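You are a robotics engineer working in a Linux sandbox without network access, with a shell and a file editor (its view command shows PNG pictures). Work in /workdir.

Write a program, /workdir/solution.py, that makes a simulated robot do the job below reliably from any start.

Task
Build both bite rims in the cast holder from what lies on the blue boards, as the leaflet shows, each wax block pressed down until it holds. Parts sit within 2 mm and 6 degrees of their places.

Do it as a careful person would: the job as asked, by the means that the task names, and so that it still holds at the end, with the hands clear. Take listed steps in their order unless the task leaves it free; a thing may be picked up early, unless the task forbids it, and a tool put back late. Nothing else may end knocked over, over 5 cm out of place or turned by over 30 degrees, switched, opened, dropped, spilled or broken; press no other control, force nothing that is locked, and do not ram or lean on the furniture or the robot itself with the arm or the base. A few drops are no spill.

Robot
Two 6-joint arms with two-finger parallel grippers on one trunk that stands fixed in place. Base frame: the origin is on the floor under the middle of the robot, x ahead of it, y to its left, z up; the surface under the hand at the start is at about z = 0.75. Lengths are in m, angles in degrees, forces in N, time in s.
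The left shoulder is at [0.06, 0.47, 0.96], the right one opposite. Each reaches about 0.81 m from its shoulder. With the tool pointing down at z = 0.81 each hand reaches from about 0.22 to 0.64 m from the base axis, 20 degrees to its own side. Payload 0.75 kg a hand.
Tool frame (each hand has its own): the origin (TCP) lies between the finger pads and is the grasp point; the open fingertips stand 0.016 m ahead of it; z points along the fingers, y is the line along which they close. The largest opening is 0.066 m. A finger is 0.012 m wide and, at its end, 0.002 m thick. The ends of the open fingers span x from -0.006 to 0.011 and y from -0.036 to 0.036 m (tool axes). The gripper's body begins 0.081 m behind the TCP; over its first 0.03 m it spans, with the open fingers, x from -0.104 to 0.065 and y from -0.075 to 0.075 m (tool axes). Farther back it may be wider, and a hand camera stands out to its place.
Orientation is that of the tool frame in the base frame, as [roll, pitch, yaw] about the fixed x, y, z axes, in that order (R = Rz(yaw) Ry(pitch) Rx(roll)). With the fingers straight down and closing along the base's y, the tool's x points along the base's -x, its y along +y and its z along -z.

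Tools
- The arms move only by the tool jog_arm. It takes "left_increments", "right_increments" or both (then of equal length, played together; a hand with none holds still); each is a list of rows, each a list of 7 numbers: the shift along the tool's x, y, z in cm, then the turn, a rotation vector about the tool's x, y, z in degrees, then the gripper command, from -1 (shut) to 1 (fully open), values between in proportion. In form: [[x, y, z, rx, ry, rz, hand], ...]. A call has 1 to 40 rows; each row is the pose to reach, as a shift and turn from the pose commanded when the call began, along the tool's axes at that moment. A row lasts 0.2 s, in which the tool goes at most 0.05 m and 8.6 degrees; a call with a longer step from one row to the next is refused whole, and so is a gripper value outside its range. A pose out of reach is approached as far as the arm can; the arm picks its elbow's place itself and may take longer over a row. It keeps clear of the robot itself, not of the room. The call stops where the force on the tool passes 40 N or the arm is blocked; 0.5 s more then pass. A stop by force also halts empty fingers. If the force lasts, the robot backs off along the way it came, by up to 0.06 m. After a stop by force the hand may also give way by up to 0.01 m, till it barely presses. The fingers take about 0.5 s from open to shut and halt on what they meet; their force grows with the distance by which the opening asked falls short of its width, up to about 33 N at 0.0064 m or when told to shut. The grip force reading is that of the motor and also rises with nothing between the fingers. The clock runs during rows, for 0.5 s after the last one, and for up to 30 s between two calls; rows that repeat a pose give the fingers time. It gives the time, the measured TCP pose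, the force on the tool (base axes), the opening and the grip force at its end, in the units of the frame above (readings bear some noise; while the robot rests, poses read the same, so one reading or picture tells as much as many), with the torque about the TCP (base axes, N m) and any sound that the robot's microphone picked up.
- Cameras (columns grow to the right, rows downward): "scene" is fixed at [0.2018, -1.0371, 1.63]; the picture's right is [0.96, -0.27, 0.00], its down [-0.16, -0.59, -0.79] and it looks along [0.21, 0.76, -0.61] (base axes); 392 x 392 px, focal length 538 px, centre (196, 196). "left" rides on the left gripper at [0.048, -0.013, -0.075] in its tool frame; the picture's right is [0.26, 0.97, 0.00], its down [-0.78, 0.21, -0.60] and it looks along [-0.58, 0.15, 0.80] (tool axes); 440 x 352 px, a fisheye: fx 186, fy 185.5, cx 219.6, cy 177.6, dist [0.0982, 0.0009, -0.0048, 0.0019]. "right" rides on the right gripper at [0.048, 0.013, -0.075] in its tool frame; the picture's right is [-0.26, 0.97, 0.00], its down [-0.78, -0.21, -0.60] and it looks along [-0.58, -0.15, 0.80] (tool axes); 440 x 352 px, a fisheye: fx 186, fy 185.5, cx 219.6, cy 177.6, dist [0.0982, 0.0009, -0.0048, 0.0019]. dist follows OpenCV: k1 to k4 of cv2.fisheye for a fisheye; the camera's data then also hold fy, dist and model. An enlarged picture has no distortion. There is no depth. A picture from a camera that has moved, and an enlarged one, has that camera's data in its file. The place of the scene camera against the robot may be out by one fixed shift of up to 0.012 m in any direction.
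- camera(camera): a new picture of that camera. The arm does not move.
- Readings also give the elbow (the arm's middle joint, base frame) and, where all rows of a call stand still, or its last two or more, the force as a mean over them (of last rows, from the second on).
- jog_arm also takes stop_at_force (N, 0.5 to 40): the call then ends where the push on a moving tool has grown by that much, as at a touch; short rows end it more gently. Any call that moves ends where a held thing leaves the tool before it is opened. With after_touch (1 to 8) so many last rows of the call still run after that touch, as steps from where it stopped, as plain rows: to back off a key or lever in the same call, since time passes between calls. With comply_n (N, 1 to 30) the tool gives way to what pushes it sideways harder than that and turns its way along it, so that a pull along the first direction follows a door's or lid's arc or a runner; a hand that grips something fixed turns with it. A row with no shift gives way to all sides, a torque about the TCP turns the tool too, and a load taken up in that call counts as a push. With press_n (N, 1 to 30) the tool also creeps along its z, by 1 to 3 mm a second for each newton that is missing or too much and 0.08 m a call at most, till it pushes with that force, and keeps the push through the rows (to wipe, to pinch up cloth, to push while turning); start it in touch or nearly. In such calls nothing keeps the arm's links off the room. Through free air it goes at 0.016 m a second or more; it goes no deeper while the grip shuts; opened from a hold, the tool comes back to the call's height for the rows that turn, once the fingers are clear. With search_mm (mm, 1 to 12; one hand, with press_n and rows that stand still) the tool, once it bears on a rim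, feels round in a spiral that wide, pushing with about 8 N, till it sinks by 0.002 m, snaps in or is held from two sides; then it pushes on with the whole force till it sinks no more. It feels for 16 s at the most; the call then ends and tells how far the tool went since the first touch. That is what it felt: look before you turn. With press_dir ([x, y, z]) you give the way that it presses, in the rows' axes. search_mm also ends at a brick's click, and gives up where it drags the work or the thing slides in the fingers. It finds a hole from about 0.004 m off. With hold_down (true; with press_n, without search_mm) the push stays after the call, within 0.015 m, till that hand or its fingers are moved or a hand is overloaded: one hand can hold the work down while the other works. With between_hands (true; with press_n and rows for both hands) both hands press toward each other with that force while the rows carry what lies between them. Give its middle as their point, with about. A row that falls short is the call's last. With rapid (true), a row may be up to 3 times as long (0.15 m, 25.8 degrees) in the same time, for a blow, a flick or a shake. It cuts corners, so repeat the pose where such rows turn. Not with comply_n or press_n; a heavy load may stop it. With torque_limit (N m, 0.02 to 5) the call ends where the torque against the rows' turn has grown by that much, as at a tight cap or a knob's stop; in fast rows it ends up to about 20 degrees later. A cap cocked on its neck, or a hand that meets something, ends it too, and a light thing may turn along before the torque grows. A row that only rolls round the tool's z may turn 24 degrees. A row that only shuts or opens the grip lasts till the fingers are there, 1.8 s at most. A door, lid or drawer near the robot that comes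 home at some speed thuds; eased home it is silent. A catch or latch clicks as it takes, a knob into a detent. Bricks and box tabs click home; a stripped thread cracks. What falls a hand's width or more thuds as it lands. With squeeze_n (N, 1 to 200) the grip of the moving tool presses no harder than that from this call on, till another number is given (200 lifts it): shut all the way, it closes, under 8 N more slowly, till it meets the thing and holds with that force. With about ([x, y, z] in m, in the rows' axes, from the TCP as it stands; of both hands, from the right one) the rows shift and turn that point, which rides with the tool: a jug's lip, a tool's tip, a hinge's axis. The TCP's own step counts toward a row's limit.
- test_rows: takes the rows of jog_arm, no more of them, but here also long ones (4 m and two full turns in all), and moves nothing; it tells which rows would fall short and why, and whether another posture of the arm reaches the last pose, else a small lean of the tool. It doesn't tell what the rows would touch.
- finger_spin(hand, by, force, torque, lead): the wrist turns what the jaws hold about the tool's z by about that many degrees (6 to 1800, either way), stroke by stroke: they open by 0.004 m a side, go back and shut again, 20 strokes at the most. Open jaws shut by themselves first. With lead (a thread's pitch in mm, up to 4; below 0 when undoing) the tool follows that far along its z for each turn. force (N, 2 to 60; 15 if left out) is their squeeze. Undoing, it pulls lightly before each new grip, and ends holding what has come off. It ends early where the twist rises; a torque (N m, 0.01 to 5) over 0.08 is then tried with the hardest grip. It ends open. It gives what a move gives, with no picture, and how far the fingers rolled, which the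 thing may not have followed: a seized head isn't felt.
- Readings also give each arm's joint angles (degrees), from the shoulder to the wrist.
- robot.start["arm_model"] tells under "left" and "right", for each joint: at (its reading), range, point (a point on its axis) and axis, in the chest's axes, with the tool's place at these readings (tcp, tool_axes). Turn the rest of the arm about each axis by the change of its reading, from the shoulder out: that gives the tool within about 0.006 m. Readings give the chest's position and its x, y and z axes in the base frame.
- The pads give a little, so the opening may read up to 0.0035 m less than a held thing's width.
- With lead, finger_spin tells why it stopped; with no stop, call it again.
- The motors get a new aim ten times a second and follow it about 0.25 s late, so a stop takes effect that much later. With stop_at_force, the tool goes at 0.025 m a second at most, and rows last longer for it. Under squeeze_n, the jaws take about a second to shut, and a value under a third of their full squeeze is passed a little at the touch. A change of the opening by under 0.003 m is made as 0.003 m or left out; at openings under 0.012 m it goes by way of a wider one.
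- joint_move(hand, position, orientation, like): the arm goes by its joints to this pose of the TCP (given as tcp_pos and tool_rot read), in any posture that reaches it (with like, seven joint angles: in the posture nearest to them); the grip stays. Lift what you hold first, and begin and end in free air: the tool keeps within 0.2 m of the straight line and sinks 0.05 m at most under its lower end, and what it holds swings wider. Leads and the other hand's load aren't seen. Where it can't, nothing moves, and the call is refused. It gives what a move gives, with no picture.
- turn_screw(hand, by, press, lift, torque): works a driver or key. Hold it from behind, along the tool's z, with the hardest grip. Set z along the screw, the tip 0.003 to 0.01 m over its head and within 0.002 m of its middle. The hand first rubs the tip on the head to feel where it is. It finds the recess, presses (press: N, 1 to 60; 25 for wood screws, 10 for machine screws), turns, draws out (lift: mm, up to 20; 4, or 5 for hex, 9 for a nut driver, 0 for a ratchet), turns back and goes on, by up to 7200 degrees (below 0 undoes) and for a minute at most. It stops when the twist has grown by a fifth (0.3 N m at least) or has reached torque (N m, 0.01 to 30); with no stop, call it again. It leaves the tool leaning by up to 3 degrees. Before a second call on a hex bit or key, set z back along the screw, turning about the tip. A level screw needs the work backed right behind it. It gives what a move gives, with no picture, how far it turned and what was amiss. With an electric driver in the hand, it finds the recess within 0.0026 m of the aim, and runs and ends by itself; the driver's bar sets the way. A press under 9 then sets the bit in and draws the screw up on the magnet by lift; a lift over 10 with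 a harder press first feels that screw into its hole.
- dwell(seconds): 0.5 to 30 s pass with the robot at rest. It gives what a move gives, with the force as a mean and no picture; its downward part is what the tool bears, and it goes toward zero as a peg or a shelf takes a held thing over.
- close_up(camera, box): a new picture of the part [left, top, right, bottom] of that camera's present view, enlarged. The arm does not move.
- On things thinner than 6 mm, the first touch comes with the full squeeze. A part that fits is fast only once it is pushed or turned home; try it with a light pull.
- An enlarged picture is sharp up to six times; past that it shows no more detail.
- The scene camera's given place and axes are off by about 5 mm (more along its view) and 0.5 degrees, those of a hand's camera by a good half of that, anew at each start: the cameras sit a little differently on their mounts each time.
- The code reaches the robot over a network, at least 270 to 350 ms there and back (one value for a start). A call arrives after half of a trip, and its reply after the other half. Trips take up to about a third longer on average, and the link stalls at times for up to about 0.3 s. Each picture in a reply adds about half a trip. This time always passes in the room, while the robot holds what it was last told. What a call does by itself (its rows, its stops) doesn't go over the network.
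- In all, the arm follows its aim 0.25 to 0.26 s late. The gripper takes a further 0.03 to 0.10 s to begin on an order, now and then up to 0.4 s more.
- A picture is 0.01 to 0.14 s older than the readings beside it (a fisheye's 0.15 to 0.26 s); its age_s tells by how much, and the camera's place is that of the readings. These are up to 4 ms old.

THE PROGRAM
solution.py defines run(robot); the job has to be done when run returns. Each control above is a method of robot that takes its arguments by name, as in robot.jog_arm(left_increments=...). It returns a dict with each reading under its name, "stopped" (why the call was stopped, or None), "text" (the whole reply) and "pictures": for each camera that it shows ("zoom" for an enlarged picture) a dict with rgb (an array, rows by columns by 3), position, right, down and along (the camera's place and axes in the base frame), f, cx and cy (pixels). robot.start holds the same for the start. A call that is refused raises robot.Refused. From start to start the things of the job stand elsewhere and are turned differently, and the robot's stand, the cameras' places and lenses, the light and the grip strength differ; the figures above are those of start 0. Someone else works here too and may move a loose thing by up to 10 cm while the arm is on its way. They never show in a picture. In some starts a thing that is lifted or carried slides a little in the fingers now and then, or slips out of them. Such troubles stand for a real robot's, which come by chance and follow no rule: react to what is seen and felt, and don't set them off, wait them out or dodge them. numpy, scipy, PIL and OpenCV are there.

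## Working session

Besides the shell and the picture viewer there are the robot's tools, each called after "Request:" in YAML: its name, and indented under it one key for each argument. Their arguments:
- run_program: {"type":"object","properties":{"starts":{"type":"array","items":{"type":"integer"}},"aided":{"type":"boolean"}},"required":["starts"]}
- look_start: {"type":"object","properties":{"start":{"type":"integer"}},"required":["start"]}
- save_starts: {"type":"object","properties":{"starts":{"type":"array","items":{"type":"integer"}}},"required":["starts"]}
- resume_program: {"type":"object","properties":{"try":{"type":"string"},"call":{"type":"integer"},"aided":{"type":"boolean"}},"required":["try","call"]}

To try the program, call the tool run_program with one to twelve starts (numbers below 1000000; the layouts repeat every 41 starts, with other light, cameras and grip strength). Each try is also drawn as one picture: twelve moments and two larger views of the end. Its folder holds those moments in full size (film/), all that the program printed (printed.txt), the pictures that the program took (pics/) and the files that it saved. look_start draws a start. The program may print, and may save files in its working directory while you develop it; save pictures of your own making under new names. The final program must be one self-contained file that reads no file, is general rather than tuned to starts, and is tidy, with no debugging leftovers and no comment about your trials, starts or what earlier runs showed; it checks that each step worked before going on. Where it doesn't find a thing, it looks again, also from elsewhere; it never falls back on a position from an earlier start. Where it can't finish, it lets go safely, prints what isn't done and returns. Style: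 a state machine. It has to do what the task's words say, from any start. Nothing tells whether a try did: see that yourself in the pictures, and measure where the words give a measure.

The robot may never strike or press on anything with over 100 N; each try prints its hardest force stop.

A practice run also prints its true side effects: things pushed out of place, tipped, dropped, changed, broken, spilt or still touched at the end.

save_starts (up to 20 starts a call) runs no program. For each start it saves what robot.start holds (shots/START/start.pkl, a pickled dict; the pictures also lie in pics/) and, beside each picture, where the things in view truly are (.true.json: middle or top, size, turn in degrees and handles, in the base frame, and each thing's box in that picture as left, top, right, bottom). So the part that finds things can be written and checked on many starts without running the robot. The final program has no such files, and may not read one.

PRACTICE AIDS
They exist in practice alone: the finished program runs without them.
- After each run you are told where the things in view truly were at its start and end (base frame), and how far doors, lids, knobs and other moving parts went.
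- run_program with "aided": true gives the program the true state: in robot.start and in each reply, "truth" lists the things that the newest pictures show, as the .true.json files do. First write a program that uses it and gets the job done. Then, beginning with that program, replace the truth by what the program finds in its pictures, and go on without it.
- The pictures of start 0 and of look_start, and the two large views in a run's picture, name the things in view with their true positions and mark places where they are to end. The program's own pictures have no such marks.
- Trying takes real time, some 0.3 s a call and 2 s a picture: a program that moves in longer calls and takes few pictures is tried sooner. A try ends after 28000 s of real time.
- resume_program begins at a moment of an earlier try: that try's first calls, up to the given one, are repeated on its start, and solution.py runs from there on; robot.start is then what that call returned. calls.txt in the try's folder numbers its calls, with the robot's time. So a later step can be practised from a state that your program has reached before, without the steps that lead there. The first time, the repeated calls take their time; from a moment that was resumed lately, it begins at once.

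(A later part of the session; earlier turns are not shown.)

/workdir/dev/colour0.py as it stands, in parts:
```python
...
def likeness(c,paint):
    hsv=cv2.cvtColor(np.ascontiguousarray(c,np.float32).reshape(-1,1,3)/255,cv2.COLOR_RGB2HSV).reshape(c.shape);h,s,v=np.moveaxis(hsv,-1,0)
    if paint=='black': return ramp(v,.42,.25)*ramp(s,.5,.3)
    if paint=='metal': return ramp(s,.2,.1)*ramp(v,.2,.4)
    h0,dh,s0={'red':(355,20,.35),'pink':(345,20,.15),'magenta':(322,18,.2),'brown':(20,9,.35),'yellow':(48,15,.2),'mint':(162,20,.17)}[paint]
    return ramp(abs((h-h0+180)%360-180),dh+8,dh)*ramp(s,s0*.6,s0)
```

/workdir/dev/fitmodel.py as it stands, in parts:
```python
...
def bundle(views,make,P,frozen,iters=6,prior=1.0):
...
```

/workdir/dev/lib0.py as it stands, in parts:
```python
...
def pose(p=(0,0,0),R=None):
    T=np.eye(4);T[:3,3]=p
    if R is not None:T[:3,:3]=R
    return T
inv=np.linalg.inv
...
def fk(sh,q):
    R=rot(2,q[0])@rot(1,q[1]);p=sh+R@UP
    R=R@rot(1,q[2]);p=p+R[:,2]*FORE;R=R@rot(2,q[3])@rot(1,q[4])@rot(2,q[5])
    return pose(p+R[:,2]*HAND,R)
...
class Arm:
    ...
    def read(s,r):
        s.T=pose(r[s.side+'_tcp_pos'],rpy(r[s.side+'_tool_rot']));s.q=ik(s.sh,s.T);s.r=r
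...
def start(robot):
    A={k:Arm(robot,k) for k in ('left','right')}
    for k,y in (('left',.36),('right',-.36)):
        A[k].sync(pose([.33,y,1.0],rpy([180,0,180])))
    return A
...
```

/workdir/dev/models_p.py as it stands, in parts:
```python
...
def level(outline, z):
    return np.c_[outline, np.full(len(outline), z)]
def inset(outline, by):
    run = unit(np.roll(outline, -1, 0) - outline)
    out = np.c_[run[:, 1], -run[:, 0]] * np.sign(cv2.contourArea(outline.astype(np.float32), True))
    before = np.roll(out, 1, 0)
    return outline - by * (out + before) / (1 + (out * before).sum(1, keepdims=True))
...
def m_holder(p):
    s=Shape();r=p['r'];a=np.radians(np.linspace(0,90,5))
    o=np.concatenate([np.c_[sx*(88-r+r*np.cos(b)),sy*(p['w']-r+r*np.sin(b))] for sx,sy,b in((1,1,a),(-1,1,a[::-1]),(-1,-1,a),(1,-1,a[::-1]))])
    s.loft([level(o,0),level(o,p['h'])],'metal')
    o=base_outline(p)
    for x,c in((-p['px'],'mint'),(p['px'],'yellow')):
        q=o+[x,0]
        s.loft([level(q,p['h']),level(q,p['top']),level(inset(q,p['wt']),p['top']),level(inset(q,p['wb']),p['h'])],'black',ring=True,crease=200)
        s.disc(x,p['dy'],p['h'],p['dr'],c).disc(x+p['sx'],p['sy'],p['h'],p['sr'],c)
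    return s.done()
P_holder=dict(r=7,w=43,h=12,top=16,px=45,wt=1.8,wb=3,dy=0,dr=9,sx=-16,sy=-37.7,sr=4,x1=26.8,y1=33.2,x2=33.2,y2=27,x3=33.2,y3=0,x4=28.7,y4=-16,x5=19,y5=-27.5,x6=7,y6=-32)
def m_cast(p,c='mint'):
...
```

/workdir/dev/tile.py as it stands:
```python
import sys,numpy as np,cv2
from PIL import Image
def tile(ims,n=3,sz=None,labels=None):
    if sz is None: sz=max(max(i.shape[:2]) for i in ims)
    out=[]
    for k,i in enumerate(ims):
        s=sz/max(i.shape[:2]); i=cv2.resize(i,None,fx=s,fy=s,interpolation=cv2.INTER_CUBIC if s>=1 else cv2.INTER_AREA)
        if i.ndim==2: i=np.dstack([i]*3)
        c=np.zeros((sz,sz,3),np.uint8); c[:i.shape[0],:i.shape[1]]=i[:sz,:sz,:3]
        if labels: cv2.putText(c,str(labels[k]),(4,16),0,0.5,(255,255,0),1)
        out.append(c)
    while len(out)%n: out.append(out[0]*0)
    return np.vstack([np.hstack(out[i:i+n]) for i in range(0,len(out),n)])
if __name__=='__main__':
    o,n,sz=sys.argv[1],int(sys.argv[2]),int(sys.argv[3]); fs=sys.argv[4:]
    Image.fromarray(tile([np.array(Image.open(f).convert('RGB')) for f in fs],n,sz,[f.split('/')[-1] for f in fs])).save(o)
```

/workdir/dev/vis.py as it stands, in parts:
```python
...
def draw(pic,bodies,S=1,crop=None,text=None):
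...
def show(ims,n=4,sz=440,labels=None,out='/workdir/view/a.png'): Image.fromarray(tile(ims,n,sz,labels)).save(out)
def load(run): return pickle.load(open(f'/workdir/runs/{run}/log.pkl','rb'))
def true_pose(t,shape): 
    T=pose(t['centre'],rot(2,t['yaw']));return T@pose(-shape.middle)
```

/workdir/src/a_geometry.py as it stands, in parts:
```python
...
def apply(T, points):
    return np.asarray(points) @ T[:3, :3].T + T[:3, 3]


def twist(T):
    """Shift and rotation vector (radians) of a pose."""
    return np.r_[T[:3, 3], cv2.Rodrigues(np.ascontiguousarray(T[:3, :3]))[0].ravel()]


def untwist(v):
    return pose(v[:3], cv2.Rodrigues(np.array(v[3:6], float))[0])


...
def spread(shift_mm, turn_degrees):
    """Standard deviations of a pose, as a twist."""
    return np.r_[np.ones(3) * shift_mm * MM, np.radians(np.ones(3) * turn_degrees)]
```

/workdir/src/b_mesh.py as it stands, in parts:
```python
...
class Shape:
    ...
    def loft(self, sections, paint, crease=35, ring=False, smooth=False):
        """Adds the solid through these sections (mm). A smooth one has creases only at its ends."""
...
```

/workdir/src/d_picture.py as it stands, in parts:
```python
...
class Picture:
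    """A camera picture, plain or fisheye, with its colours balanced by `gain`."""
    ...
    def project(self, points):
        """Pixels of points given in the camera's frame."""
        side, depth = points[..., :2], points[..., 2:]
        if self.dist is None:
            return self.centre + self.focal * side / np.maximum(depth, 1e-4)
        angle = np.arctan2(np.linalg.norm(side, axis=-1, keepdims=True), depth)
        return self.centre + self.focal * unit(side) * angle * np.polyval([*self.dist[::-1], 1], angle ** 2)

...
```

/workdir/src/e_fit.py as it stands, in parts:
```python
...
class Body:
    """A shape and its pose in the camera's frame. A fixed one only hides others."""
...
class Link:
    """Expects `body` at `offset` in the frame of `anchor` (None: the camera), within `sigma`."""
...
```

```bash
cd /workdir && cat dev/exp2.py dev/exp3.py; cat runs/006_start8/solution.py | tail -25; cd dev; python - <<'E'
from vis import *
for run in ('006_start8','006_start16'):
    L=[l for l in load(run) if l['kind']=='pic']
    print(run,len(L),[(l['tag'],l['box']) for l in L][:6])
    ims=[l['pic']['rgb'] for l in L if l['box'] is not None]
    if run=='006_start8': A=ims
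    else: A+=ims
show(A,7,260)
E
```

```text
def run(robot):
  try:
    A=start(robot);rng=np.random.default_rng(int(robot.start['left_tcp_pos'][0]*1e4))
    h=np.array(things(robot,'holder')[0]['centre'])
    for side in ('left','right'):
        a=A[side];home=a.q.copy();n=0
        while n<7:
            T=tool(h+[*rng.uniform(-.04,.04,2),rng.uniform(.09,.13)],rng.uniform(-180,180),rng.uniform(-25,35))
            q=ik(a.sh,T)
            if q[2]<30 or abs(q[5])>160 or q[4]<20:continue
            n+=1
            a.go(T,center=False,tag='big');a.play([q+a.sag(q)],tag='center')
            p=a.pic(tag='holder')
            uv=fish_project(p,h)[0];uv=np.clip(uv,[130,100],[310,250]);a.pic([uv[0]-110,uv[1]-90,uv[0]+110,uv[1]+90],tag='holder')
            for k in range(3):
                a.go(T,tag='fix')
            a.go(T@pose(rng.normal(0,.002,3)),tag='small')
        a.go(home,tag='big')
  finally: save()
def run(robot):
  try:
    A=start(robot)
    side='left' if robot.start['left_tcp_pos'][0]>0.31 else 'right'
    a=A[side];sg=-1 if side=='left' else 1
    for q3 in (75,45):
        q=np.array([sg*35,90-q3+5,q3,5,70,sg*-140 if q3==45 else 20.])
        a.go(q,tag='big');a.play([q+a.sag(q)]*3,tag='c')
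        st=np.array([.12,.3,.22,.15,.15,.15]);c=q+a.sag(q)
        for d in [1]*7+[-1]*14+[1]*14+[-1]*7:
            c=c+d*st;a.play([c],tag='stair')
        for k in range(3): a.play([c],tag='creep')
        for amp in (1.5,2.5):
          for sgn in (1,-1):
            a.play([c+sgn*a.db*4]*3,tag='off')
            a.play([c+a.db*amp*(1-k/10)*(-1)**k*-sgn for k in range(10)]+[c],tag='dither%.1f'%amp)
  finally: save()
        A[k].sync(pose([.33,y,1.0],rpy([180,0,180])))
    return A
def things(robot,name): 
    tr=robot.start['truth']; tr=tr['things'] if isinstance(tr,dict) else tr
    return [t for t in tr if name in t['name']]
def save(): pickle.dump(LOG,open('log.pkl','wb'))
def run(robot):
  try:
    A=start(robot);rng=np.random.default_rng(int(robot.start['left_tcp_pos'][0]*1e4))
    h=np.array(things(robot,'holder')[0]['centre'])
    for side in ('left','right'):
        a=A[side];home=a.q.copy();n=0
        while n<7:
            T=tool(h+[*rng.uniform(-.04,.04,2),rng.uniform(.09,.13)],rng.uniform(-180,180),rng.uniform(-25,35))
            q=ik(a.sh,T)
            if q[2]<30 or abs(q[5])>160 or q[4]<20:continue
            n+=1
            a.go(T,center=False,tag='big');a.play([q+a.sag(q)],tag='center')
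            p=a.pic(tag='holder')
            uv=fish_project(p,h)[0];uv=np.clip(uv,[130,100],[310,250]);a.pic([uv[0]-110,uv[1]-90,uv[0]+110,uv[1]+90],tag='holder')
            for k in range(3):
                a.go(T,tag='fix')
            a.go(T@pose(rng.normal(0,.002,3)),tag='small')
        a.go(home,tag='big')
  finally: save()
006_start8 28 [('holder', None), ('holder', [np.float64(127.70329582035131), np.float64(61.66455293702589), np.float64(347.7032958203513), np.float64(241.6645529370259)]), ('holder', None), ('holder', [np.float64(102.0603806586933), np.float64(10.0), np.float64(322.0603806586933), np.float64(190.0)]), ('holder', None), ('holder', [np.float64(109.31410435992322), np.float64(17.886037451659305), np.float64(329.31410435992325), np.float64(197.88603745165932)])]
006_start16 28 [('holder', None), ('holder', [np.float64(128.1989881540104), np.float64(63.65343637545533), np.float64(348.1989881540104), np.float64(243.65343637545533)]), ('holder', None), ('holder', [np.float64(111.881272259909), np.float64(69.53393459504062), np.float64(331.881272259909), np.float64(249.53393459504062)]), ('holder', None), ('holder', [np.float64(116.15204672529248), np.float64(40.36198426075708), np.float64(336.1520467252925), np.float64(220.36198426075708)])]
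```

View /workdir/view/a.png

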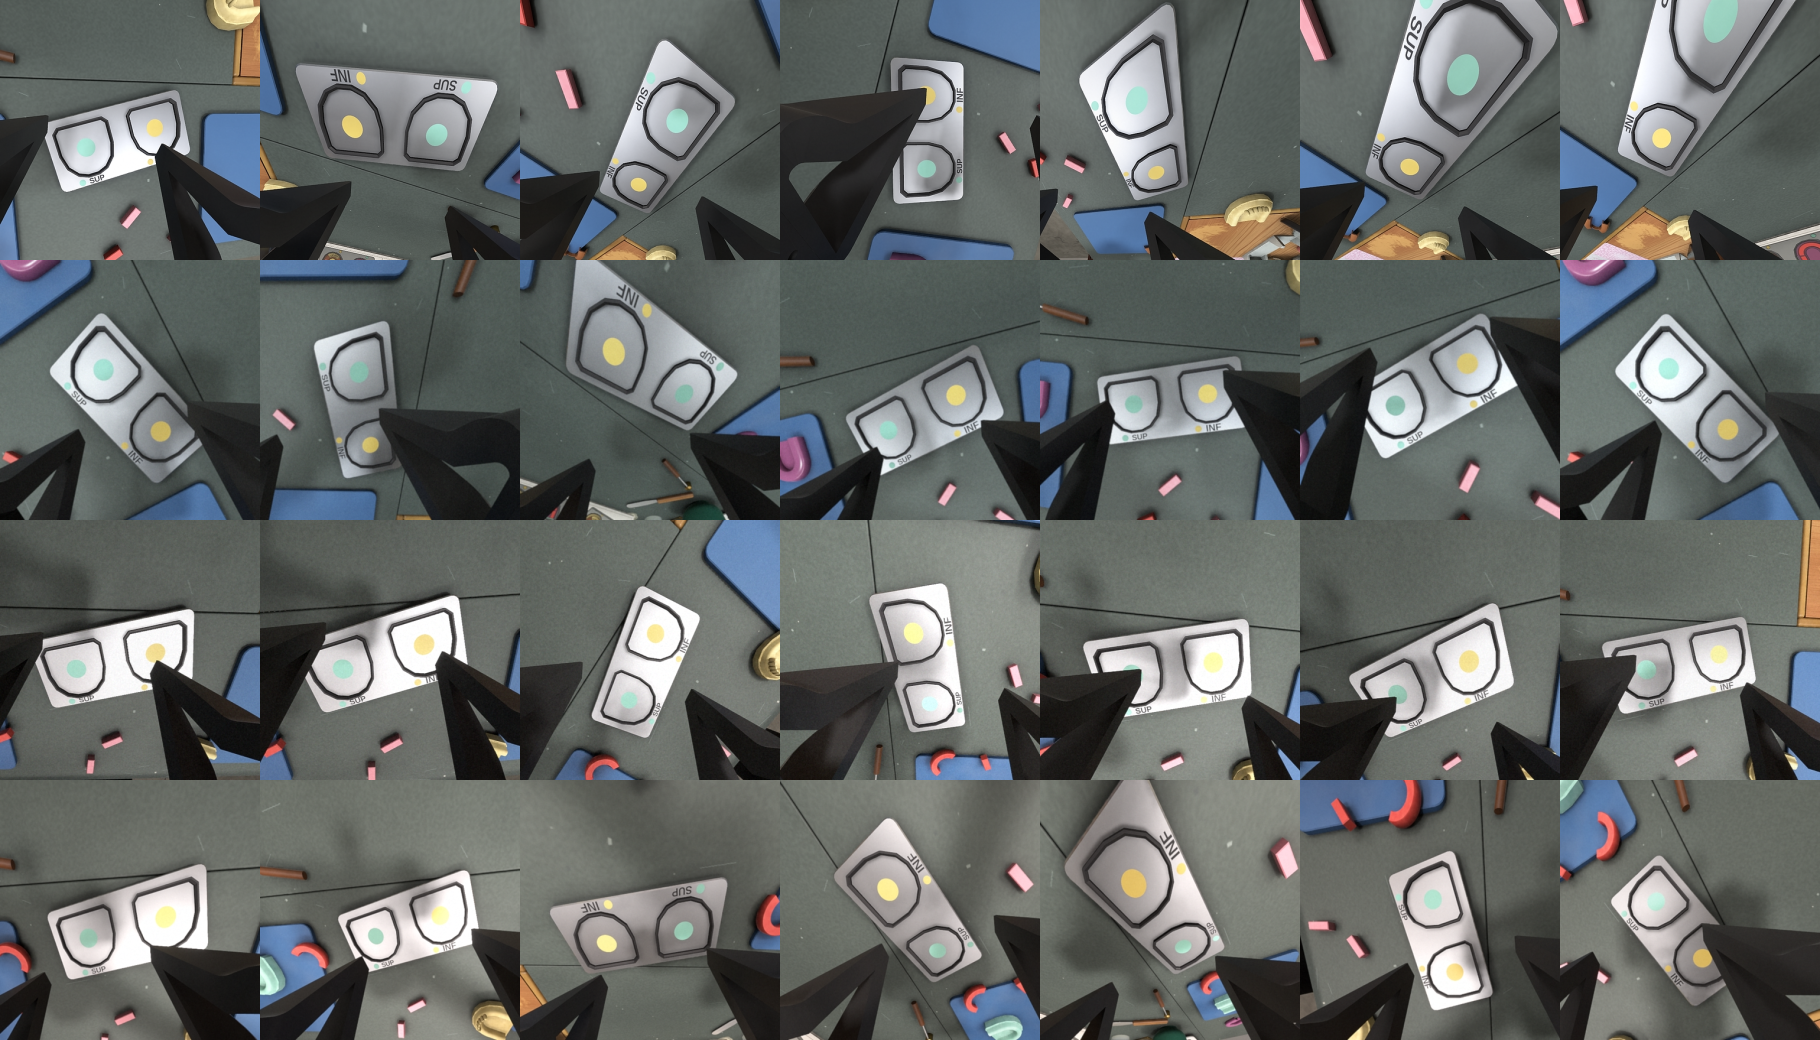

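View /workdir/view/above.png

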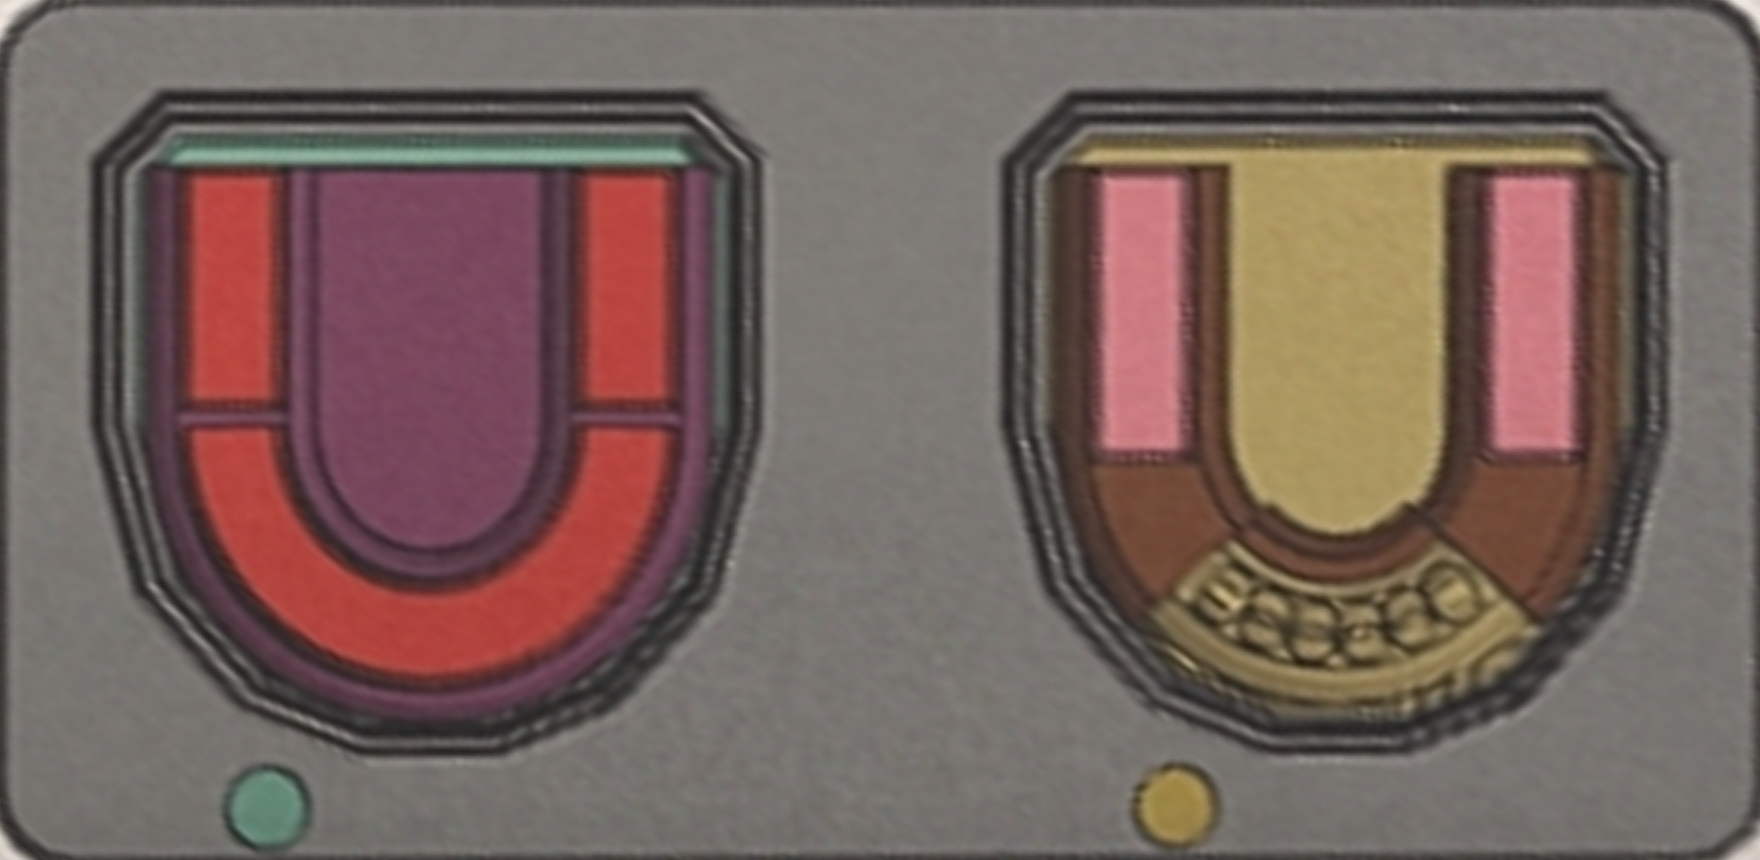

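```bash
cd /workdir/dev && cat > fitholder.py <<'E'
from fitmodel import *
def dots_init(pic,b,fish=None):
    # move so that the predicted big dots fall on the nearest blobs
    d=[]
    for x,c in((-.045,'mint'),(.045,'yellow')):
        m=likeness(pic.rgb,c)>.4;n,lab,st,cen=cv2.connectedComponentsWithStats(m.astype('u1'))
        uv=pic.project(apply(b.T,[x,0,.012]));z=apply(b.T,[x,0,.012])[2];A=np.pi*(pic.f*.009/z)**2
        k=[i for i in range(1,n) if .3*A<st[i,4]<2*A]
        if k:
            i=min(k,key=lambda i:np.linalg.norm(cen[i]-uv))
            if np.linalg.norm(cen[i]-uv)<pic.f*.2: d.append((cen[i]-uv)/pic.f)
    if d: d=np.mean(d,0);b.T=untwist([0,0,0,-d[1],d[0],0])@b.T
V=[];meta=[];sh=m_holder(P_holder)
for run in('006_start8','006_start16','008_start15'):
    L=[l for l in load(run) if l['kind']=='pic' and l['tag']=='holder' and l['box'] is not None]
    for l in L:
        pic=Picture(l['pic']);t=[t for t in l['truth'] if 'holder' in t['name']][0]
        W=true_pose(t,sh);b=Body(sh,inv(pic.T)@W);T0=b.T.copy();dots_init(pic,b);dots_init(pic,b)
        fit([pic],[b],[Link(None,b,b.T,spread(8,4))],(5,4,3,2,1.5,1));V.append(([pic],b,T0));meta.append((run,l,W))
print(np.array([b.score for _,b,_ in V]))
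P=bundle([v for v in V if v[1].score>.3],m_holder,P_holder,('top',),prior=1.5)
sh=m_holder(P)
for p,b,T0 in V: b.shape=sh;fit(p,[b],[Link(None,b,T0,spread(20,8))],(1,.5,.3))
pickle.dump([dict(run=r,side=l['side'],q=l['q'],T=l['T'],C=p[0].T,B=b.T,W=W,score=b.score,doubt=b.doubt) for (r,l,W),(p,b,_) in zip(meta,V)],open('/workdir/dev/holderviews.pkl','wb'))
show([draw(V[i][0][0],[V[i][1]],2,True) for i in (1,2,5,9,22,25,29,30)],4,470)
E
python fitholder.py
```

```text
[0.71 0.7  0.76 0.67 0.77 0.75 0.76 0.73 0.68 0.77 0.74 0.66 0.65 0.75 0.58 0.6  0.74 0.7  0.65 0.7  0.66 0.7  0.72 0.64 0.69 0.74 0.73 0.63 0.74 0.68 0.69 0.58 0.62]
rms 0.203 score [0.77 0.77 0.83 0.71 0.82 0.82 0.82 0.79 0.73 0.83 0.79 0.71 0.71 0.81 0.68 0.67 0.79 0.75 0.69 0.75 0.72 0.76 0.76 0.7  0.76 0.79 0.77 0.68 0.79 0.77 0.8  0.61 0.65]
r=7.73(0.11), w=42.74(0.02), h=11.89(0.05), px=45.41(0.01), wt=2.42(0.04), wb=2.97(0.02), dy=3.10(0.02), dr=11.09(0.01), sx=-16.17(0.04), sy=-37.25(0.04), sr=3.82(0.03), x1=26.90(0.07), y1=33.33(0.02), x2=33.27(0.03), y2=26.96(0.08), x3=33.26(0.03), y3=0.53(0.16), x4=28.84(0.05), y4=-16.02(0.09), x5=18.49(0.09), y5=-27.50(0.07), x6=6.89(0.12), y6=-32.13(0.03)
```

View /workdir/view/a.png

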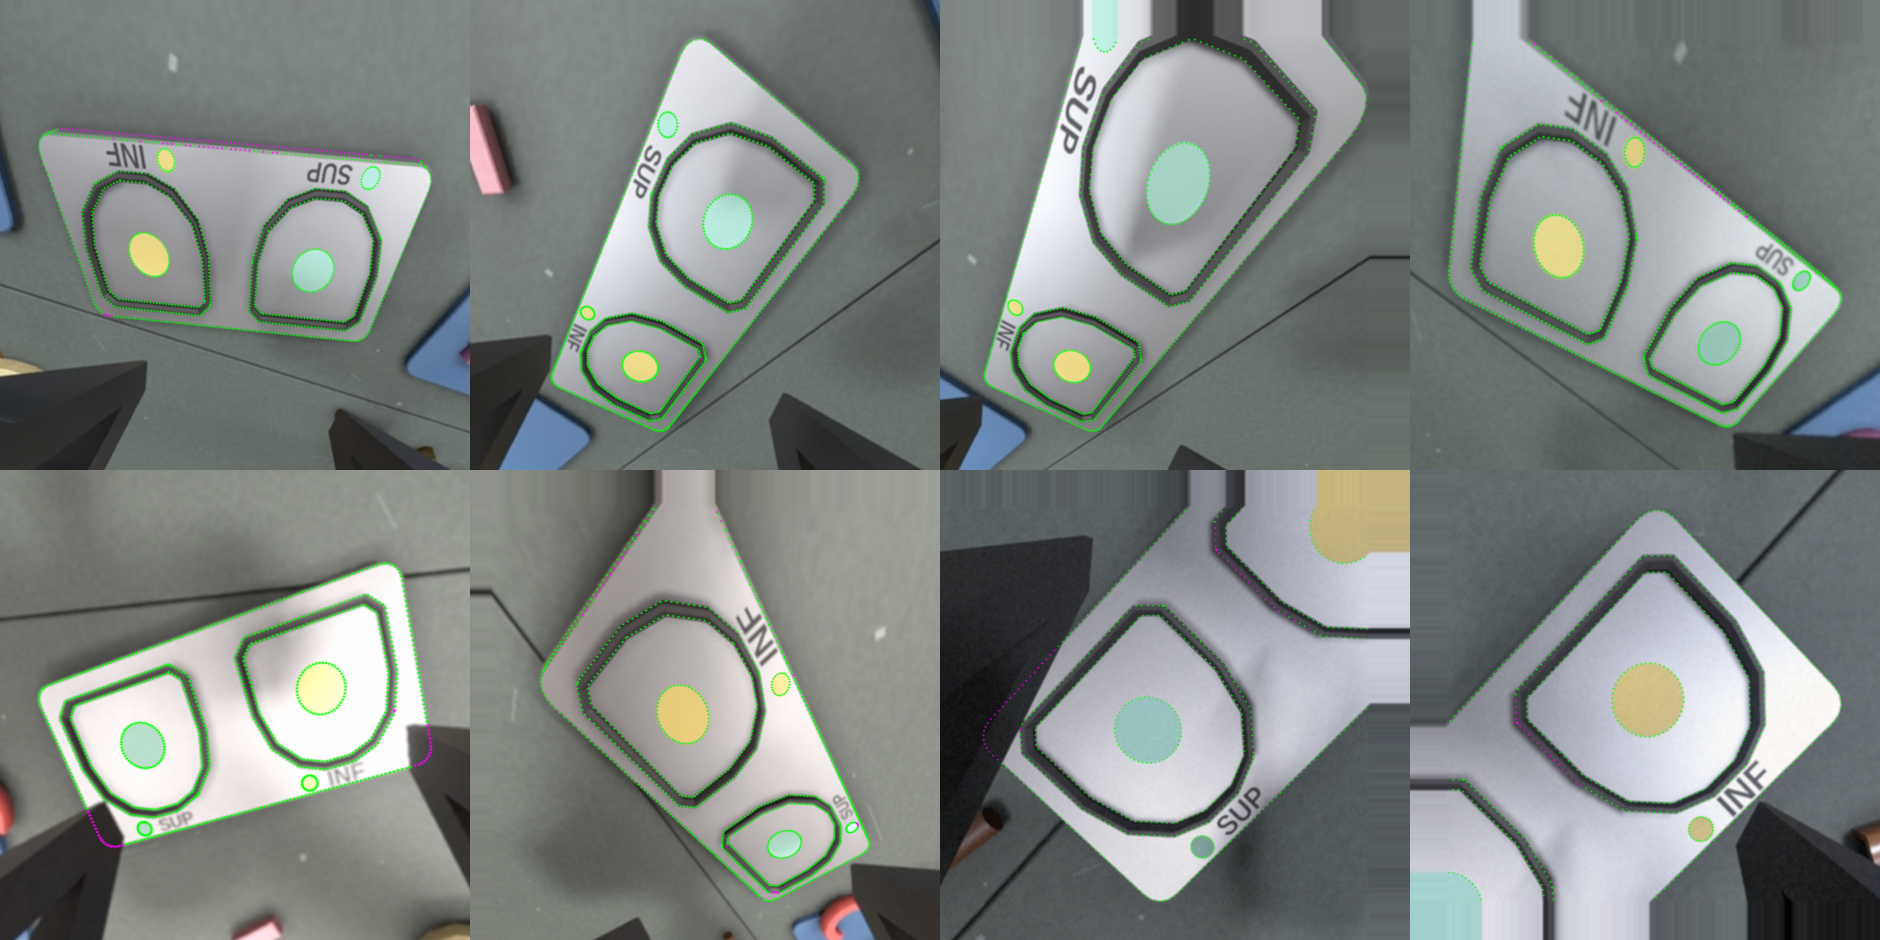

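```bash
cd /workdir/dev && python - <<'E'
s=open('models_p.py').read()
s=s.replace("s.loft([level(o,0),level(o,p['h'])],'metal')","s.loft([level(o,0),level(o,p['h']-p['c']),level(inset(o,p['c']),p['h'])],'metal',crease=40)")
s=s.replace("sx*(88-r","sx*(p['l']-r")
s=s.replace("P_holder=dict(r=7,w=43,h=12,top=16,px=45,wt=1.8,wb=3,dy=0,dr=9,sx=-16,sy=-37.7,sr=4,x1=26.8,y1=33.2,x2=33.2,y2=27,x3=33.2,y3=0,x4=28.7,y4=-16,x5=19,y5=-27.5,x6=7,y6=-32)",
"P_holder=dict(l=88,c=.7,r=8,w=43,h=12,top=16,px=45,wt=2.4,wb=3,dy=3,dr=11,sx=-16,sy=-37,sr=3.8,x1=26.7,y1=33,x2=33,y2=26.7,x3=33,y3=0.5,x4=28.6,y4=-15.9,x5=18.3,y5=-27.3,x6=6.8,y6=-31.9)")
open('models_p.py','w').write(s)
s=open('fitholder.py').read().replace("('top',)","('top','px')");open('fitholder.py','w').write(s)
E
python fitholder.py; cat > camerr.py <<'E'
from vis import *
D=pickle.load(open('holderviews.pkl','rb'))
for d in D:
    Ct=d['W']@inv(d['B']);Tt=Ct@inv(inv(d['T'])@d['C'])   # true tool pose if the mount were exact
    E=Tt@inv(d['T']);e=twist(inv(d['T'])@Tt)
    print(d['run'],d['side'][0],d['q'].round(0),'dTCP',(Tt[:3,3]-d['T'][:3,3])/MM,'rot base',np.degrees(twist(E)[3:]),'rot tool',np.degrees(e[3:]),np.degrees(np.sqrt(np.diag(d['doubt'])[3:])))
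E
python camerr.py
```

```text
[0.74 0.73 0.79 0.68 0.78 0.79 0.8  0.75 0.7  0.79 0.77 0.68 0.68 0.78 0.61 0.63 0.77 0.73 0.67 0.72 0.7  0.73 0.74 0.69 0.72 0.76 0.75 0.66 0.76 0.7  0.73 0.59 0.64]
rms 0.189 score [0.75 0.74 0.81 0.7  0.8  0.81 0.81 0.76 0.7  0.81 0.77 0.69 0.69 0.8  0.65 0.65 0.78 0.75 0.68 0.73 0.72 0.74 0.75 0.69 0.74 0.77 0.76 0.67 0.78 0.74 0.77 0.59 0.64]
l=87.29(0.02), c=0.02(0.02), r=7.76(0.08), w=42.44(0.02), h=11.78(0.05), wt=2.61(0.03), wb=2.86(0.02), dy=3.12(0.02), dr=10.99(0.01), sx=-16.05(0.04), sy=-36.89(0.04), sr=3.78(0.03), x1=26.65(0.07), y1=33.05(0.02), x2=32.97(0.03), y2=26.74(0.08), x3=32.97(0.03), y3=0.57(0.15), x4=28.59(0.05), y4=-15.81(0.09), x5=18.33(0.09), y5=-27.19(0.07), x6=6.85(0.12), y6=-31.77(0.03)
006_start8 l [-52.  33.  82.  28.  41. 128.] dTCP [2.01 3.61 2.17] rot base [-2.14  1.93  2.58] rot tool [-0.8  -1.21 -3.59] [0.25 0.1  0.04]
006_start8 l [-52.  46.  54.  16.  68. -56.] dTCP [-2.66  1.87  0.43] rot base [-1.82  1.68  2.47] rot tool [ 0.89  1.67 -2.95] [0.14 0.1  0.06]
006_start8 l [-46.  50.  46.  -2.  77.  18.] dTCP [-2.58  3.13  2.88] rot base [-1.47  1.21  2.34] rot tool [ 1.39 -0.78 -2.56] [0.2  0.09 0.04]
006_start8 l [ -44.   40.   69.  -31.   51. -118.] dTCP [1.63 0.35 6.32] rot base [-1.25  2.01  2.25] rot tool [-0.44  1.27 -2.98] [0.28 0.13 0.04]
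006_start8 l [-42.  47.  49. -18.  80.  81.] dTCP [0.98 3.04 4.14] rot base [-1.26  1.69  2.24] rot tool [ 0.08 -1.94 -2.38] [0.23 0.1  0.04]
006_start8 l [-45.  47.  57.  -8.  57.  23.] dTCP [-1.69  3.6   3.25] rot base [-1.57  1.6   2.52] rot tool [ 1.09 -0.77 -3.1 ] [0.2  0.09 0.04]
006_start8 l [-47.  55.  36.  -8.  71.  24.] dTCP [-2.12  3.22  3.28] rot base [-1.44  1.46  2.14] rot tool [ 1.05 -0.84 -2.65] [0.26 0.14 0.06]
006_start8 r [ 44.  39.  73.  19.  41. 143.] dTCP [-5.04  2.21 -2.16] rot base [-3.29 -3.72  4.5 ] rot tool [-1.76 -1.72 -6.23] [0.23 0.1  0.04]
006_start8 r [ 46.  48.  49.  17.  72. 121.] dTCP [-1.08  0.59 -2.79] rot base [-2.64 -3.9   3.82] rot tool [-1.83 -3.33 -4.73] [0.26 0.12 0.04]
006_start8 r [48. 52. 39.  1. 71. -4.] dTCP [1.9  5.71 1.57] rot base [-3.12 -2.81  3.69] rot tool [ 2.76  0.68 -4.81] [0.19 0.11 0.05]
006_start8 r [  59.   49.   52.  -22.   69. -112.] dTCP [-2.73  7.32  4.13] rot base [-3.33 -2.83  4.1 ] rot tool [-1.3   2.99 -5.03] [0.23 0.11 0.04]
006_start8 r [  57.   42.   65.  -29.   51. -123.] dTCP [-5.    8.47  3.9 ] rot base [-3.78 -3.05  4.29] rot tool [-1.35  2.03 -6.  ] [0.32 0.12 0.04]
006_start8 r [  57.   55.   45.  -34.   68. -105.] dTCP [-3.19  9.91  5.51] rot base [-4.01 -2.2   3.87] rot tool [-0.77  2.74 -5.27] [0.31 0.11 0.03]
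006_start8 r [ 42.  40.  74.  22.  38. 140.] dTCP [-5.52  2.63 -2.48] rot base [-3.39 -3.69  4.49] rot tool [-1.51 -1.72 -6.32] [0.22 0.09 0.03]
006_start16 l [-48.  53.  42.   5.  77. 145.] dTCP [ 0.67 -5.72  2.96] rot base [-0.06 -1.79  0.94] rot tool [ 0.51  1.75 -0.87] [0.15 0.1  0.05]
006_start16 l [-50.  53.  44.   8.  72. 147.] dTCP [-0.13 -5.89  3.24] rot base [-0.36 -1.6   0.84] rot tool [ 0.37  1.63 -0.79] [0.17 0.1  0.05]
006_start16 l [ -45.   35.   73.  -13.   50. -149.] dTCP [-3.13 -4.99  2.73] rot base [-0.02 -0.77  0.81] rot tool [ 0.98  0.3  -0.44] [0.26 0.12 0.04]
006_start16 l [ -50.   49.   45.   -9.   78. -128.] dTCP [-3.52 -4.99  1.33] rot base [ 0.05 -1.17  1.23] rot tool [ 1.36 -0.27 -0.99] [0.22 0.11 0.04]
006_start16 l [-56.  49.  52.  14.  68. 130.] dTCP [ 0.57 -5.95  3.84] rot base [-0.68 -1.38  0.6 ] rot tool [-0.23  1.47 -0.71] [0.27 0.11 0.04]
006_start16 l [-53.  51.  44.   3.  77. 152.] dTCP [ 0.51 -5.9   2.42] rot base [-0.41 -1.53  1.  ] rot tool [ 0.41  1.56 -0.95] [0.24 0.11 0.04]
006_start16 l [-59.  35.  77.  28.  50. 118.] dTCP [-3.14 -7.81  4.83] rot base [-0.84 -1.6  -0.05] rot tool [-0.44  1.74 -0.2 ] [0.26 0.11 0.04]
006_start16 r [  57.   51.   44.  -10.   73. -137.] dTCP [-5.03  2.47  2.97] rot base [ 2.67 -0.31 -2.46] rot tool [1.79 1.02 3.01] [0.27 0.11 0.04]
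006_start16 r [  53.   43.   56.  -10.   70. -138.] dTCP [-4.43  2.18  2.63] rot base [ 2.5  -0.48 -2.51] rot tool [1.65 1.02 3.  ] [0.31 0.12 0.04]
006_start16 r [55. 46. 55. -7. 68. 34.] dTCP [-1.74  7.01  4.02] rot base [ 2.47  0.22 -2.56] rot tool [-1.73 -0.79  3.02] [0.12 0.1  0.06]
006_start16 r [ 53.  58.  30.  -1.  95. -33.] dTCP [-4.12  5.33  2.13] rot base [ 1.85 -0.49 -2.81] rot tool [ 0.21 -1.89  2.82] [0.15 0.09 0.05]
006_start16 r [ 44.  40.  67.  18.  56. -50.] dTCP [-2.95  4.04  3.78] rot base [ 1.64  0.37 -3.08] rot tool [ 0.74 -1.6   3.03] [0.17 0.08 0.04]
006_start16 r [ 38.  51.  49.  25.  70. 109.] dTCP [1.4  1.74 1.3 ] rot base [ 0.7   0.77 -3.34] rot tool [-0.96  0.85  3.25] [0.18 0.1  0.04]
006_start16 r [ 45.  32.  85.  30.  39. 126.] dTCP [ 0.32 -0.25  2.84] rot base [ 1.39  0.7  -3.04] rot tool [-0.87  1.26  3.05] [0.25 0.13 0.04]
008_start15 l [ -42.   49.   58.   -4.   44. -158.] dTCP [-2.56 -6.11  3.4 ] rot base [ 0.55 -1.81 -0.82] rot tool [1.26 0.53 1.54] [0.26 0.1  0.04]
008_start15 l [ -42.   49.   58.   -4.   44. -158.] dTCP [-1.95 -5.95  3.88] rot base [ 0.34 -1.36 -0.75] rot tool [0.85 0.48 1.25] [0.22 0.15 0.05]
008_start15 l [ -42.   49.   58.   -4.   44. -158.] dTCP [-2.07 -6.4   3.76] rot base [ 0.7  -1.43 -0.79] rot tool [1.03 0.21 1.43] [0.24 0.2  0.06]
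008_start15 l [-39.  47.  63.  -9.  55.  17.] dTCP [-4.17 -4.73  0.26] rot base [ 0.04 -1.5  -1.19] rot tool [-0.81 -0.79  1.55] [0.14 0.09 0.08]
008_start15 l [-66.  65.  40.  62.  71. 148.] dTCP [ -5.58 -10.78   8.1 ] rot base [-0.22 -0.92 -1.43] rot tool [0.19 1.66 0.4 ] [0.11 0.08 0.07]
```

```bash
cd /workdir/dev && cat > camerr2.py <<'E'
from vis import *
import lib0
from scipy.optimize import least_squares
D=pickle.load(open('holderviews.pkl','rb'))
for run in('006_start8','006_start16'):
  st=pickle.load(open(f'/workdir/shots/{run.split("start")[1]}/start.pkl','rb'))
  for side in('left','right'):
    V=[d for d in D if d['run']==run and d['side']==side];sh=np.array(st['arm_model'][side]['point'][1])+st['chest position']
    for name,use in(('joints+cam',[1,0,1,0]),('base+cam',[0,1,1,0]),('joints+base+cam',[1,1,1,0]),('joints+shift+cam',[1,2,1,0]),('tcprot+cam',[0,0,1,1]),('tcprot+shift+cam',[0,2,1,1])):
        def res(x,raw=False):
            dq=x[:6]*use[0];B=x[6:12]*(use[1]>0)*([1,1,1,0,0,0] if use[1]==2 else 1);M=x[12:18]*use[2];Rr=x[18:21]*use[3];out=[]
            for d in V:
                T=pose(sh)@untwist(B*spread(1,1))@lib0.fk(np.zeros(3),d['q']+dq);T[:3,:3]=untwist([0,0,0,*np.radians(Rr)])[:3,:3]@T[:3,:3]
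                C=T@inv(d['T'])@d['C']@untwist(M*spread(1,1));W=d['W']@untwist(np.array([x[21],x[22],0,0,0,x[23]])*spread(1,1))
                out.append(twist(inv(d['B'])@inv(C)@W)/spread(1,1))
            if raw: return np.array(out)
            return np.r_[(np.array(out)/[.3,.3,.4,.25,.15,.1]).ravel(),x/np.r_[[5]*6,[30]*3,[4]*3,[2.5]*3,[.4]*3,[5]*3,.3,.3,.3]]
        s=least_squares(res,np.zeros(24));x=s.x
        print(run,side,f'{name:18s} cost {s.cost:7.1f}',np.sqrt((res(x,True)**2).mean(0)),'dq',x[:6] if use[0] else '','base',x[6:12] if use[1] else '','cam',x[12:18],x[18:21] if use[3] else '')
E
python camerr2.py
```

```text
006_start8 left joints+cam         cost     9.3 [0.14 0.16 0.17 0.23 0.09 0.06] dq [ 0.59 -0.36  0.34 -1.84 -0.03 -1.77] base  cam [ 0.06 -1.4  -2.61 -0.12  0.11  0.07] 
006_start8 left base+cam           cost    73.2 [0.49 0.77 1.03 0.26 0.11 0.16] dq  base [-10.43  -7.49   1.87  -1.44   1.44   1.6 ] cam [-0.84 -1.32 -1.77 -0.03  0.46 -0.67] 
006_start8 left joints+base+cam    cost     5.5 [0.12 0.14 0.19 0.19 0.05 0.03] dq [ 0.33 -1.46 -0.05 -1.68  0.12 -1.61] base [-0.68  1.52  0.41  0.79  1.08  0.22] cam [-0.06 -1.46 -1.95 -0.11  0.11  0.07] 
006_start8 left joints+shift+cam   cost     7.1 [0.11 0.15 0.16 0.24 0.06 0.04] dq [ 0.39 -0.11 -0.05 -1.84  0.05 -1.74] base [ 0.49  2.62  0.08  0.   -0.   -0.  ] cam [ 0.01 -1.08 -2.56 -0.1   0.11  0.07] 
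006_start8 left tcprot+cam         cost    89.9 [0.43 0.47 1.42 0.3  0.28 0.15] dq  base  cam [ 0.01  0.07 -4.13 -0.04  0.02 -0.07] [-1.43  1.51  2.44]
006_start8 left tcprot+shift+cam   cost    70.7 [0.22 0.22 1.39 0.28 0.27 0.16] dq  base [-0.22  1.61  2.34  0.   -0.   -0.  ] cam [-0.09 -1.15 -2.2  -0.03  0.05 -0.07] [-1.49  1.54  2.31]
006_start8 right joints+cam         cost    25.9 [0.24 0.22 0.25 0.37 0.2  0.05] dq [ 1.33  0.48 -0.4  -3.7  -0.27 -2.77] base  cam [-0.79  3.14 -1.52 -0.15  0.31  0.23] 
006_start8 right base+cam           cost   592.5 [0.57 1.98 4.05 0.47 0.2  0.32] dq  base [16.83 -7.89 -1.54 -2.84 -3.    2.54] cam [-4.17  4.58 -4.44 -0.35  0.87 -1.41] 
006_start8 right joints+base+cam    cost     4.9 [0.08 0.09 0.06 0.18 0.05 0.03] dq [ 0.64 -0.48  0.25 -3.49 -0.36 -2.61] base [ 0.31  4.86  3.35 -0.79  0.38  0.41] cam [-0.51  3.47 -1.11  0.02  0.23  0.16] 
006_start8 right joints+shift+cam   cost     7.4 [0.13 0.16 0.13 0.19 0.09 0.03] dq [ 0.94  0.67 -0.03 -3.61 -0.41 -2.72] base [-0.96  4.98  4.28  0.   -0.   -0.  ] cam [-0.54  3.64 -1.51 -0.04  0.25  0.18] 
006_start8 right tcprot+cam         cost   518.1 [0.94 1.05 3.38 0.45 0.48 0.38] dq  base  cam [-2.54  2.67 -0.45 -0.29  0.26  0.29] [-2.88 -3.3   5.05]
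006_start8 right tcprot+shift+cam   cost   382.9 [0.61 0.9  3.39 0.57 0.4  0.33] dq  base [-0.54  5.97 -2.02 -0.    0.   -0.  ] cam [-1.36  3.91 -2.41 -0.21  0.02  0.24] [-3.34 -3.33  4.63]
006_start16 left joints+cam         cost     7.4 [0.16 0.13 0.17 0.18 0.08 0.01] dq [-0.76 -0.17  0.45  1.43 -1.03 -1.63] base  cam [ 1.81 -0.17 -2.98  0.21  0.22  0.11] 
006_start16 left base+cam           cost   139.2 [1.04 0.7  1.25 0.18 0.21 0.28] dq  base [ -3.44  -5.3  -11.98   0.37  -1.68   0.07] cam [ 0.65  2.18 -6.28  0.    1.07 -0.35] 
006_start16 left joints+base+cam    cost     5.3 [0.06 0.14 0.13 0.18 0.07 0.01] dq [-0.11  0.06  0.31  1.47 -1.09 -1.37] base [-5.39 -3.18  0.54 -0.14  0.   -0.05] cam [ 2.07 -0.47 -2.94  0.15  0.22  0.1 ] 
006_start16 left joints+shift+cam   cost     5.4 [0.07 0.15 0.1  0.18 0.07 0.01] dq [-0.16 -0.05  0.32  1.42 -1.09 -1.37] base [-5.43 -3.28  0.66  0.    0.   -0.  ] cam [ 1.98 -0.49 -2.86  0.15  0.25  0.12] 
006_start16 left tcprot+cam         cost   148.5 [0.49 1.03 0.91 0.33 0.18 0.31] dq  base  cam [ 2.94 -0.7  -3.15 -0.24  1.08 -1.86] [-0.3  -1.67 -2.26]
006_start16 left tcprot+shift+cam   cost   103.8 [0.6  0.6  0.95 0.15 0.18 0.27] dq  base [-0.81 -3.54 -4.27 -0.    0.    0.  ] cam [ 0.67  1.7  -6.99 -0.02  1.53 -1.68] [ 0.28 -1.76 -2.08]
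006_start16 right joints+cam         cost    56.8 [0.57 0.42 0.62 0.3  0.29 0.07] dq [ 0.36 -0.34  0.47  0.41 -1.56  3.47] base  cam [ 2.04  1.37 -0.67 -0.08  0.04  0.04] 
006_start16 right base+cam           cost   191.0 [1.03 0.89 0.96 0.38 0.37 0.38] dq  base [ -9.62  10.12 -20.77   1.69  -0.35  -1.01] cam [ 3.41  4.96 -6.74 -0.19 -1.05  1.61] 
006_start16 right joints+base+cam    cost     5.9 [0.13 0.11 0.13 0.22 0.06 0.04] dq [ 0.22 -0.42 -0.12 -0.14 -1.78  3.26] base [-3.2  -3.75  3.5   0.    0.96  0.14] cam [ 1.98  0.51  1.04 -0.01  0.06  0.02] 
006_start16 right joints+shift+cam   cost    21.9 [0.27 0.3  0.42 0.36 0.12 0.06] dq [ 0.89 -0.1  -0.19  0.23 -1.58  3.75] base [ 0.68 -6.89 -1.06  0.    0.   -0.  ] cam [ 1.87  1.16 -0.12 -0.06  0.09  0.07] 
006_start16 right tcprot+cam         cost   299.7 [1.69 0.54 0.72 0.45 0.49 0.35] dq  base  cam [ 2.94  2.57 -2.15 -0.17 -0.71  1.08] [ 1.99 -0.11 -1.18]
006_start16 right tcprot+shift+cam   cost   160.1 [0.97 0.65 0.75 0.43 0.4  0.36] dq  base [-1.29  5.6  -5.04 -0.    0.    0.  ] cam [ 3.12  5.04 -6.63 -0.19 -0.81  1.21] [ 1.74 -0.29 -1.54]
```

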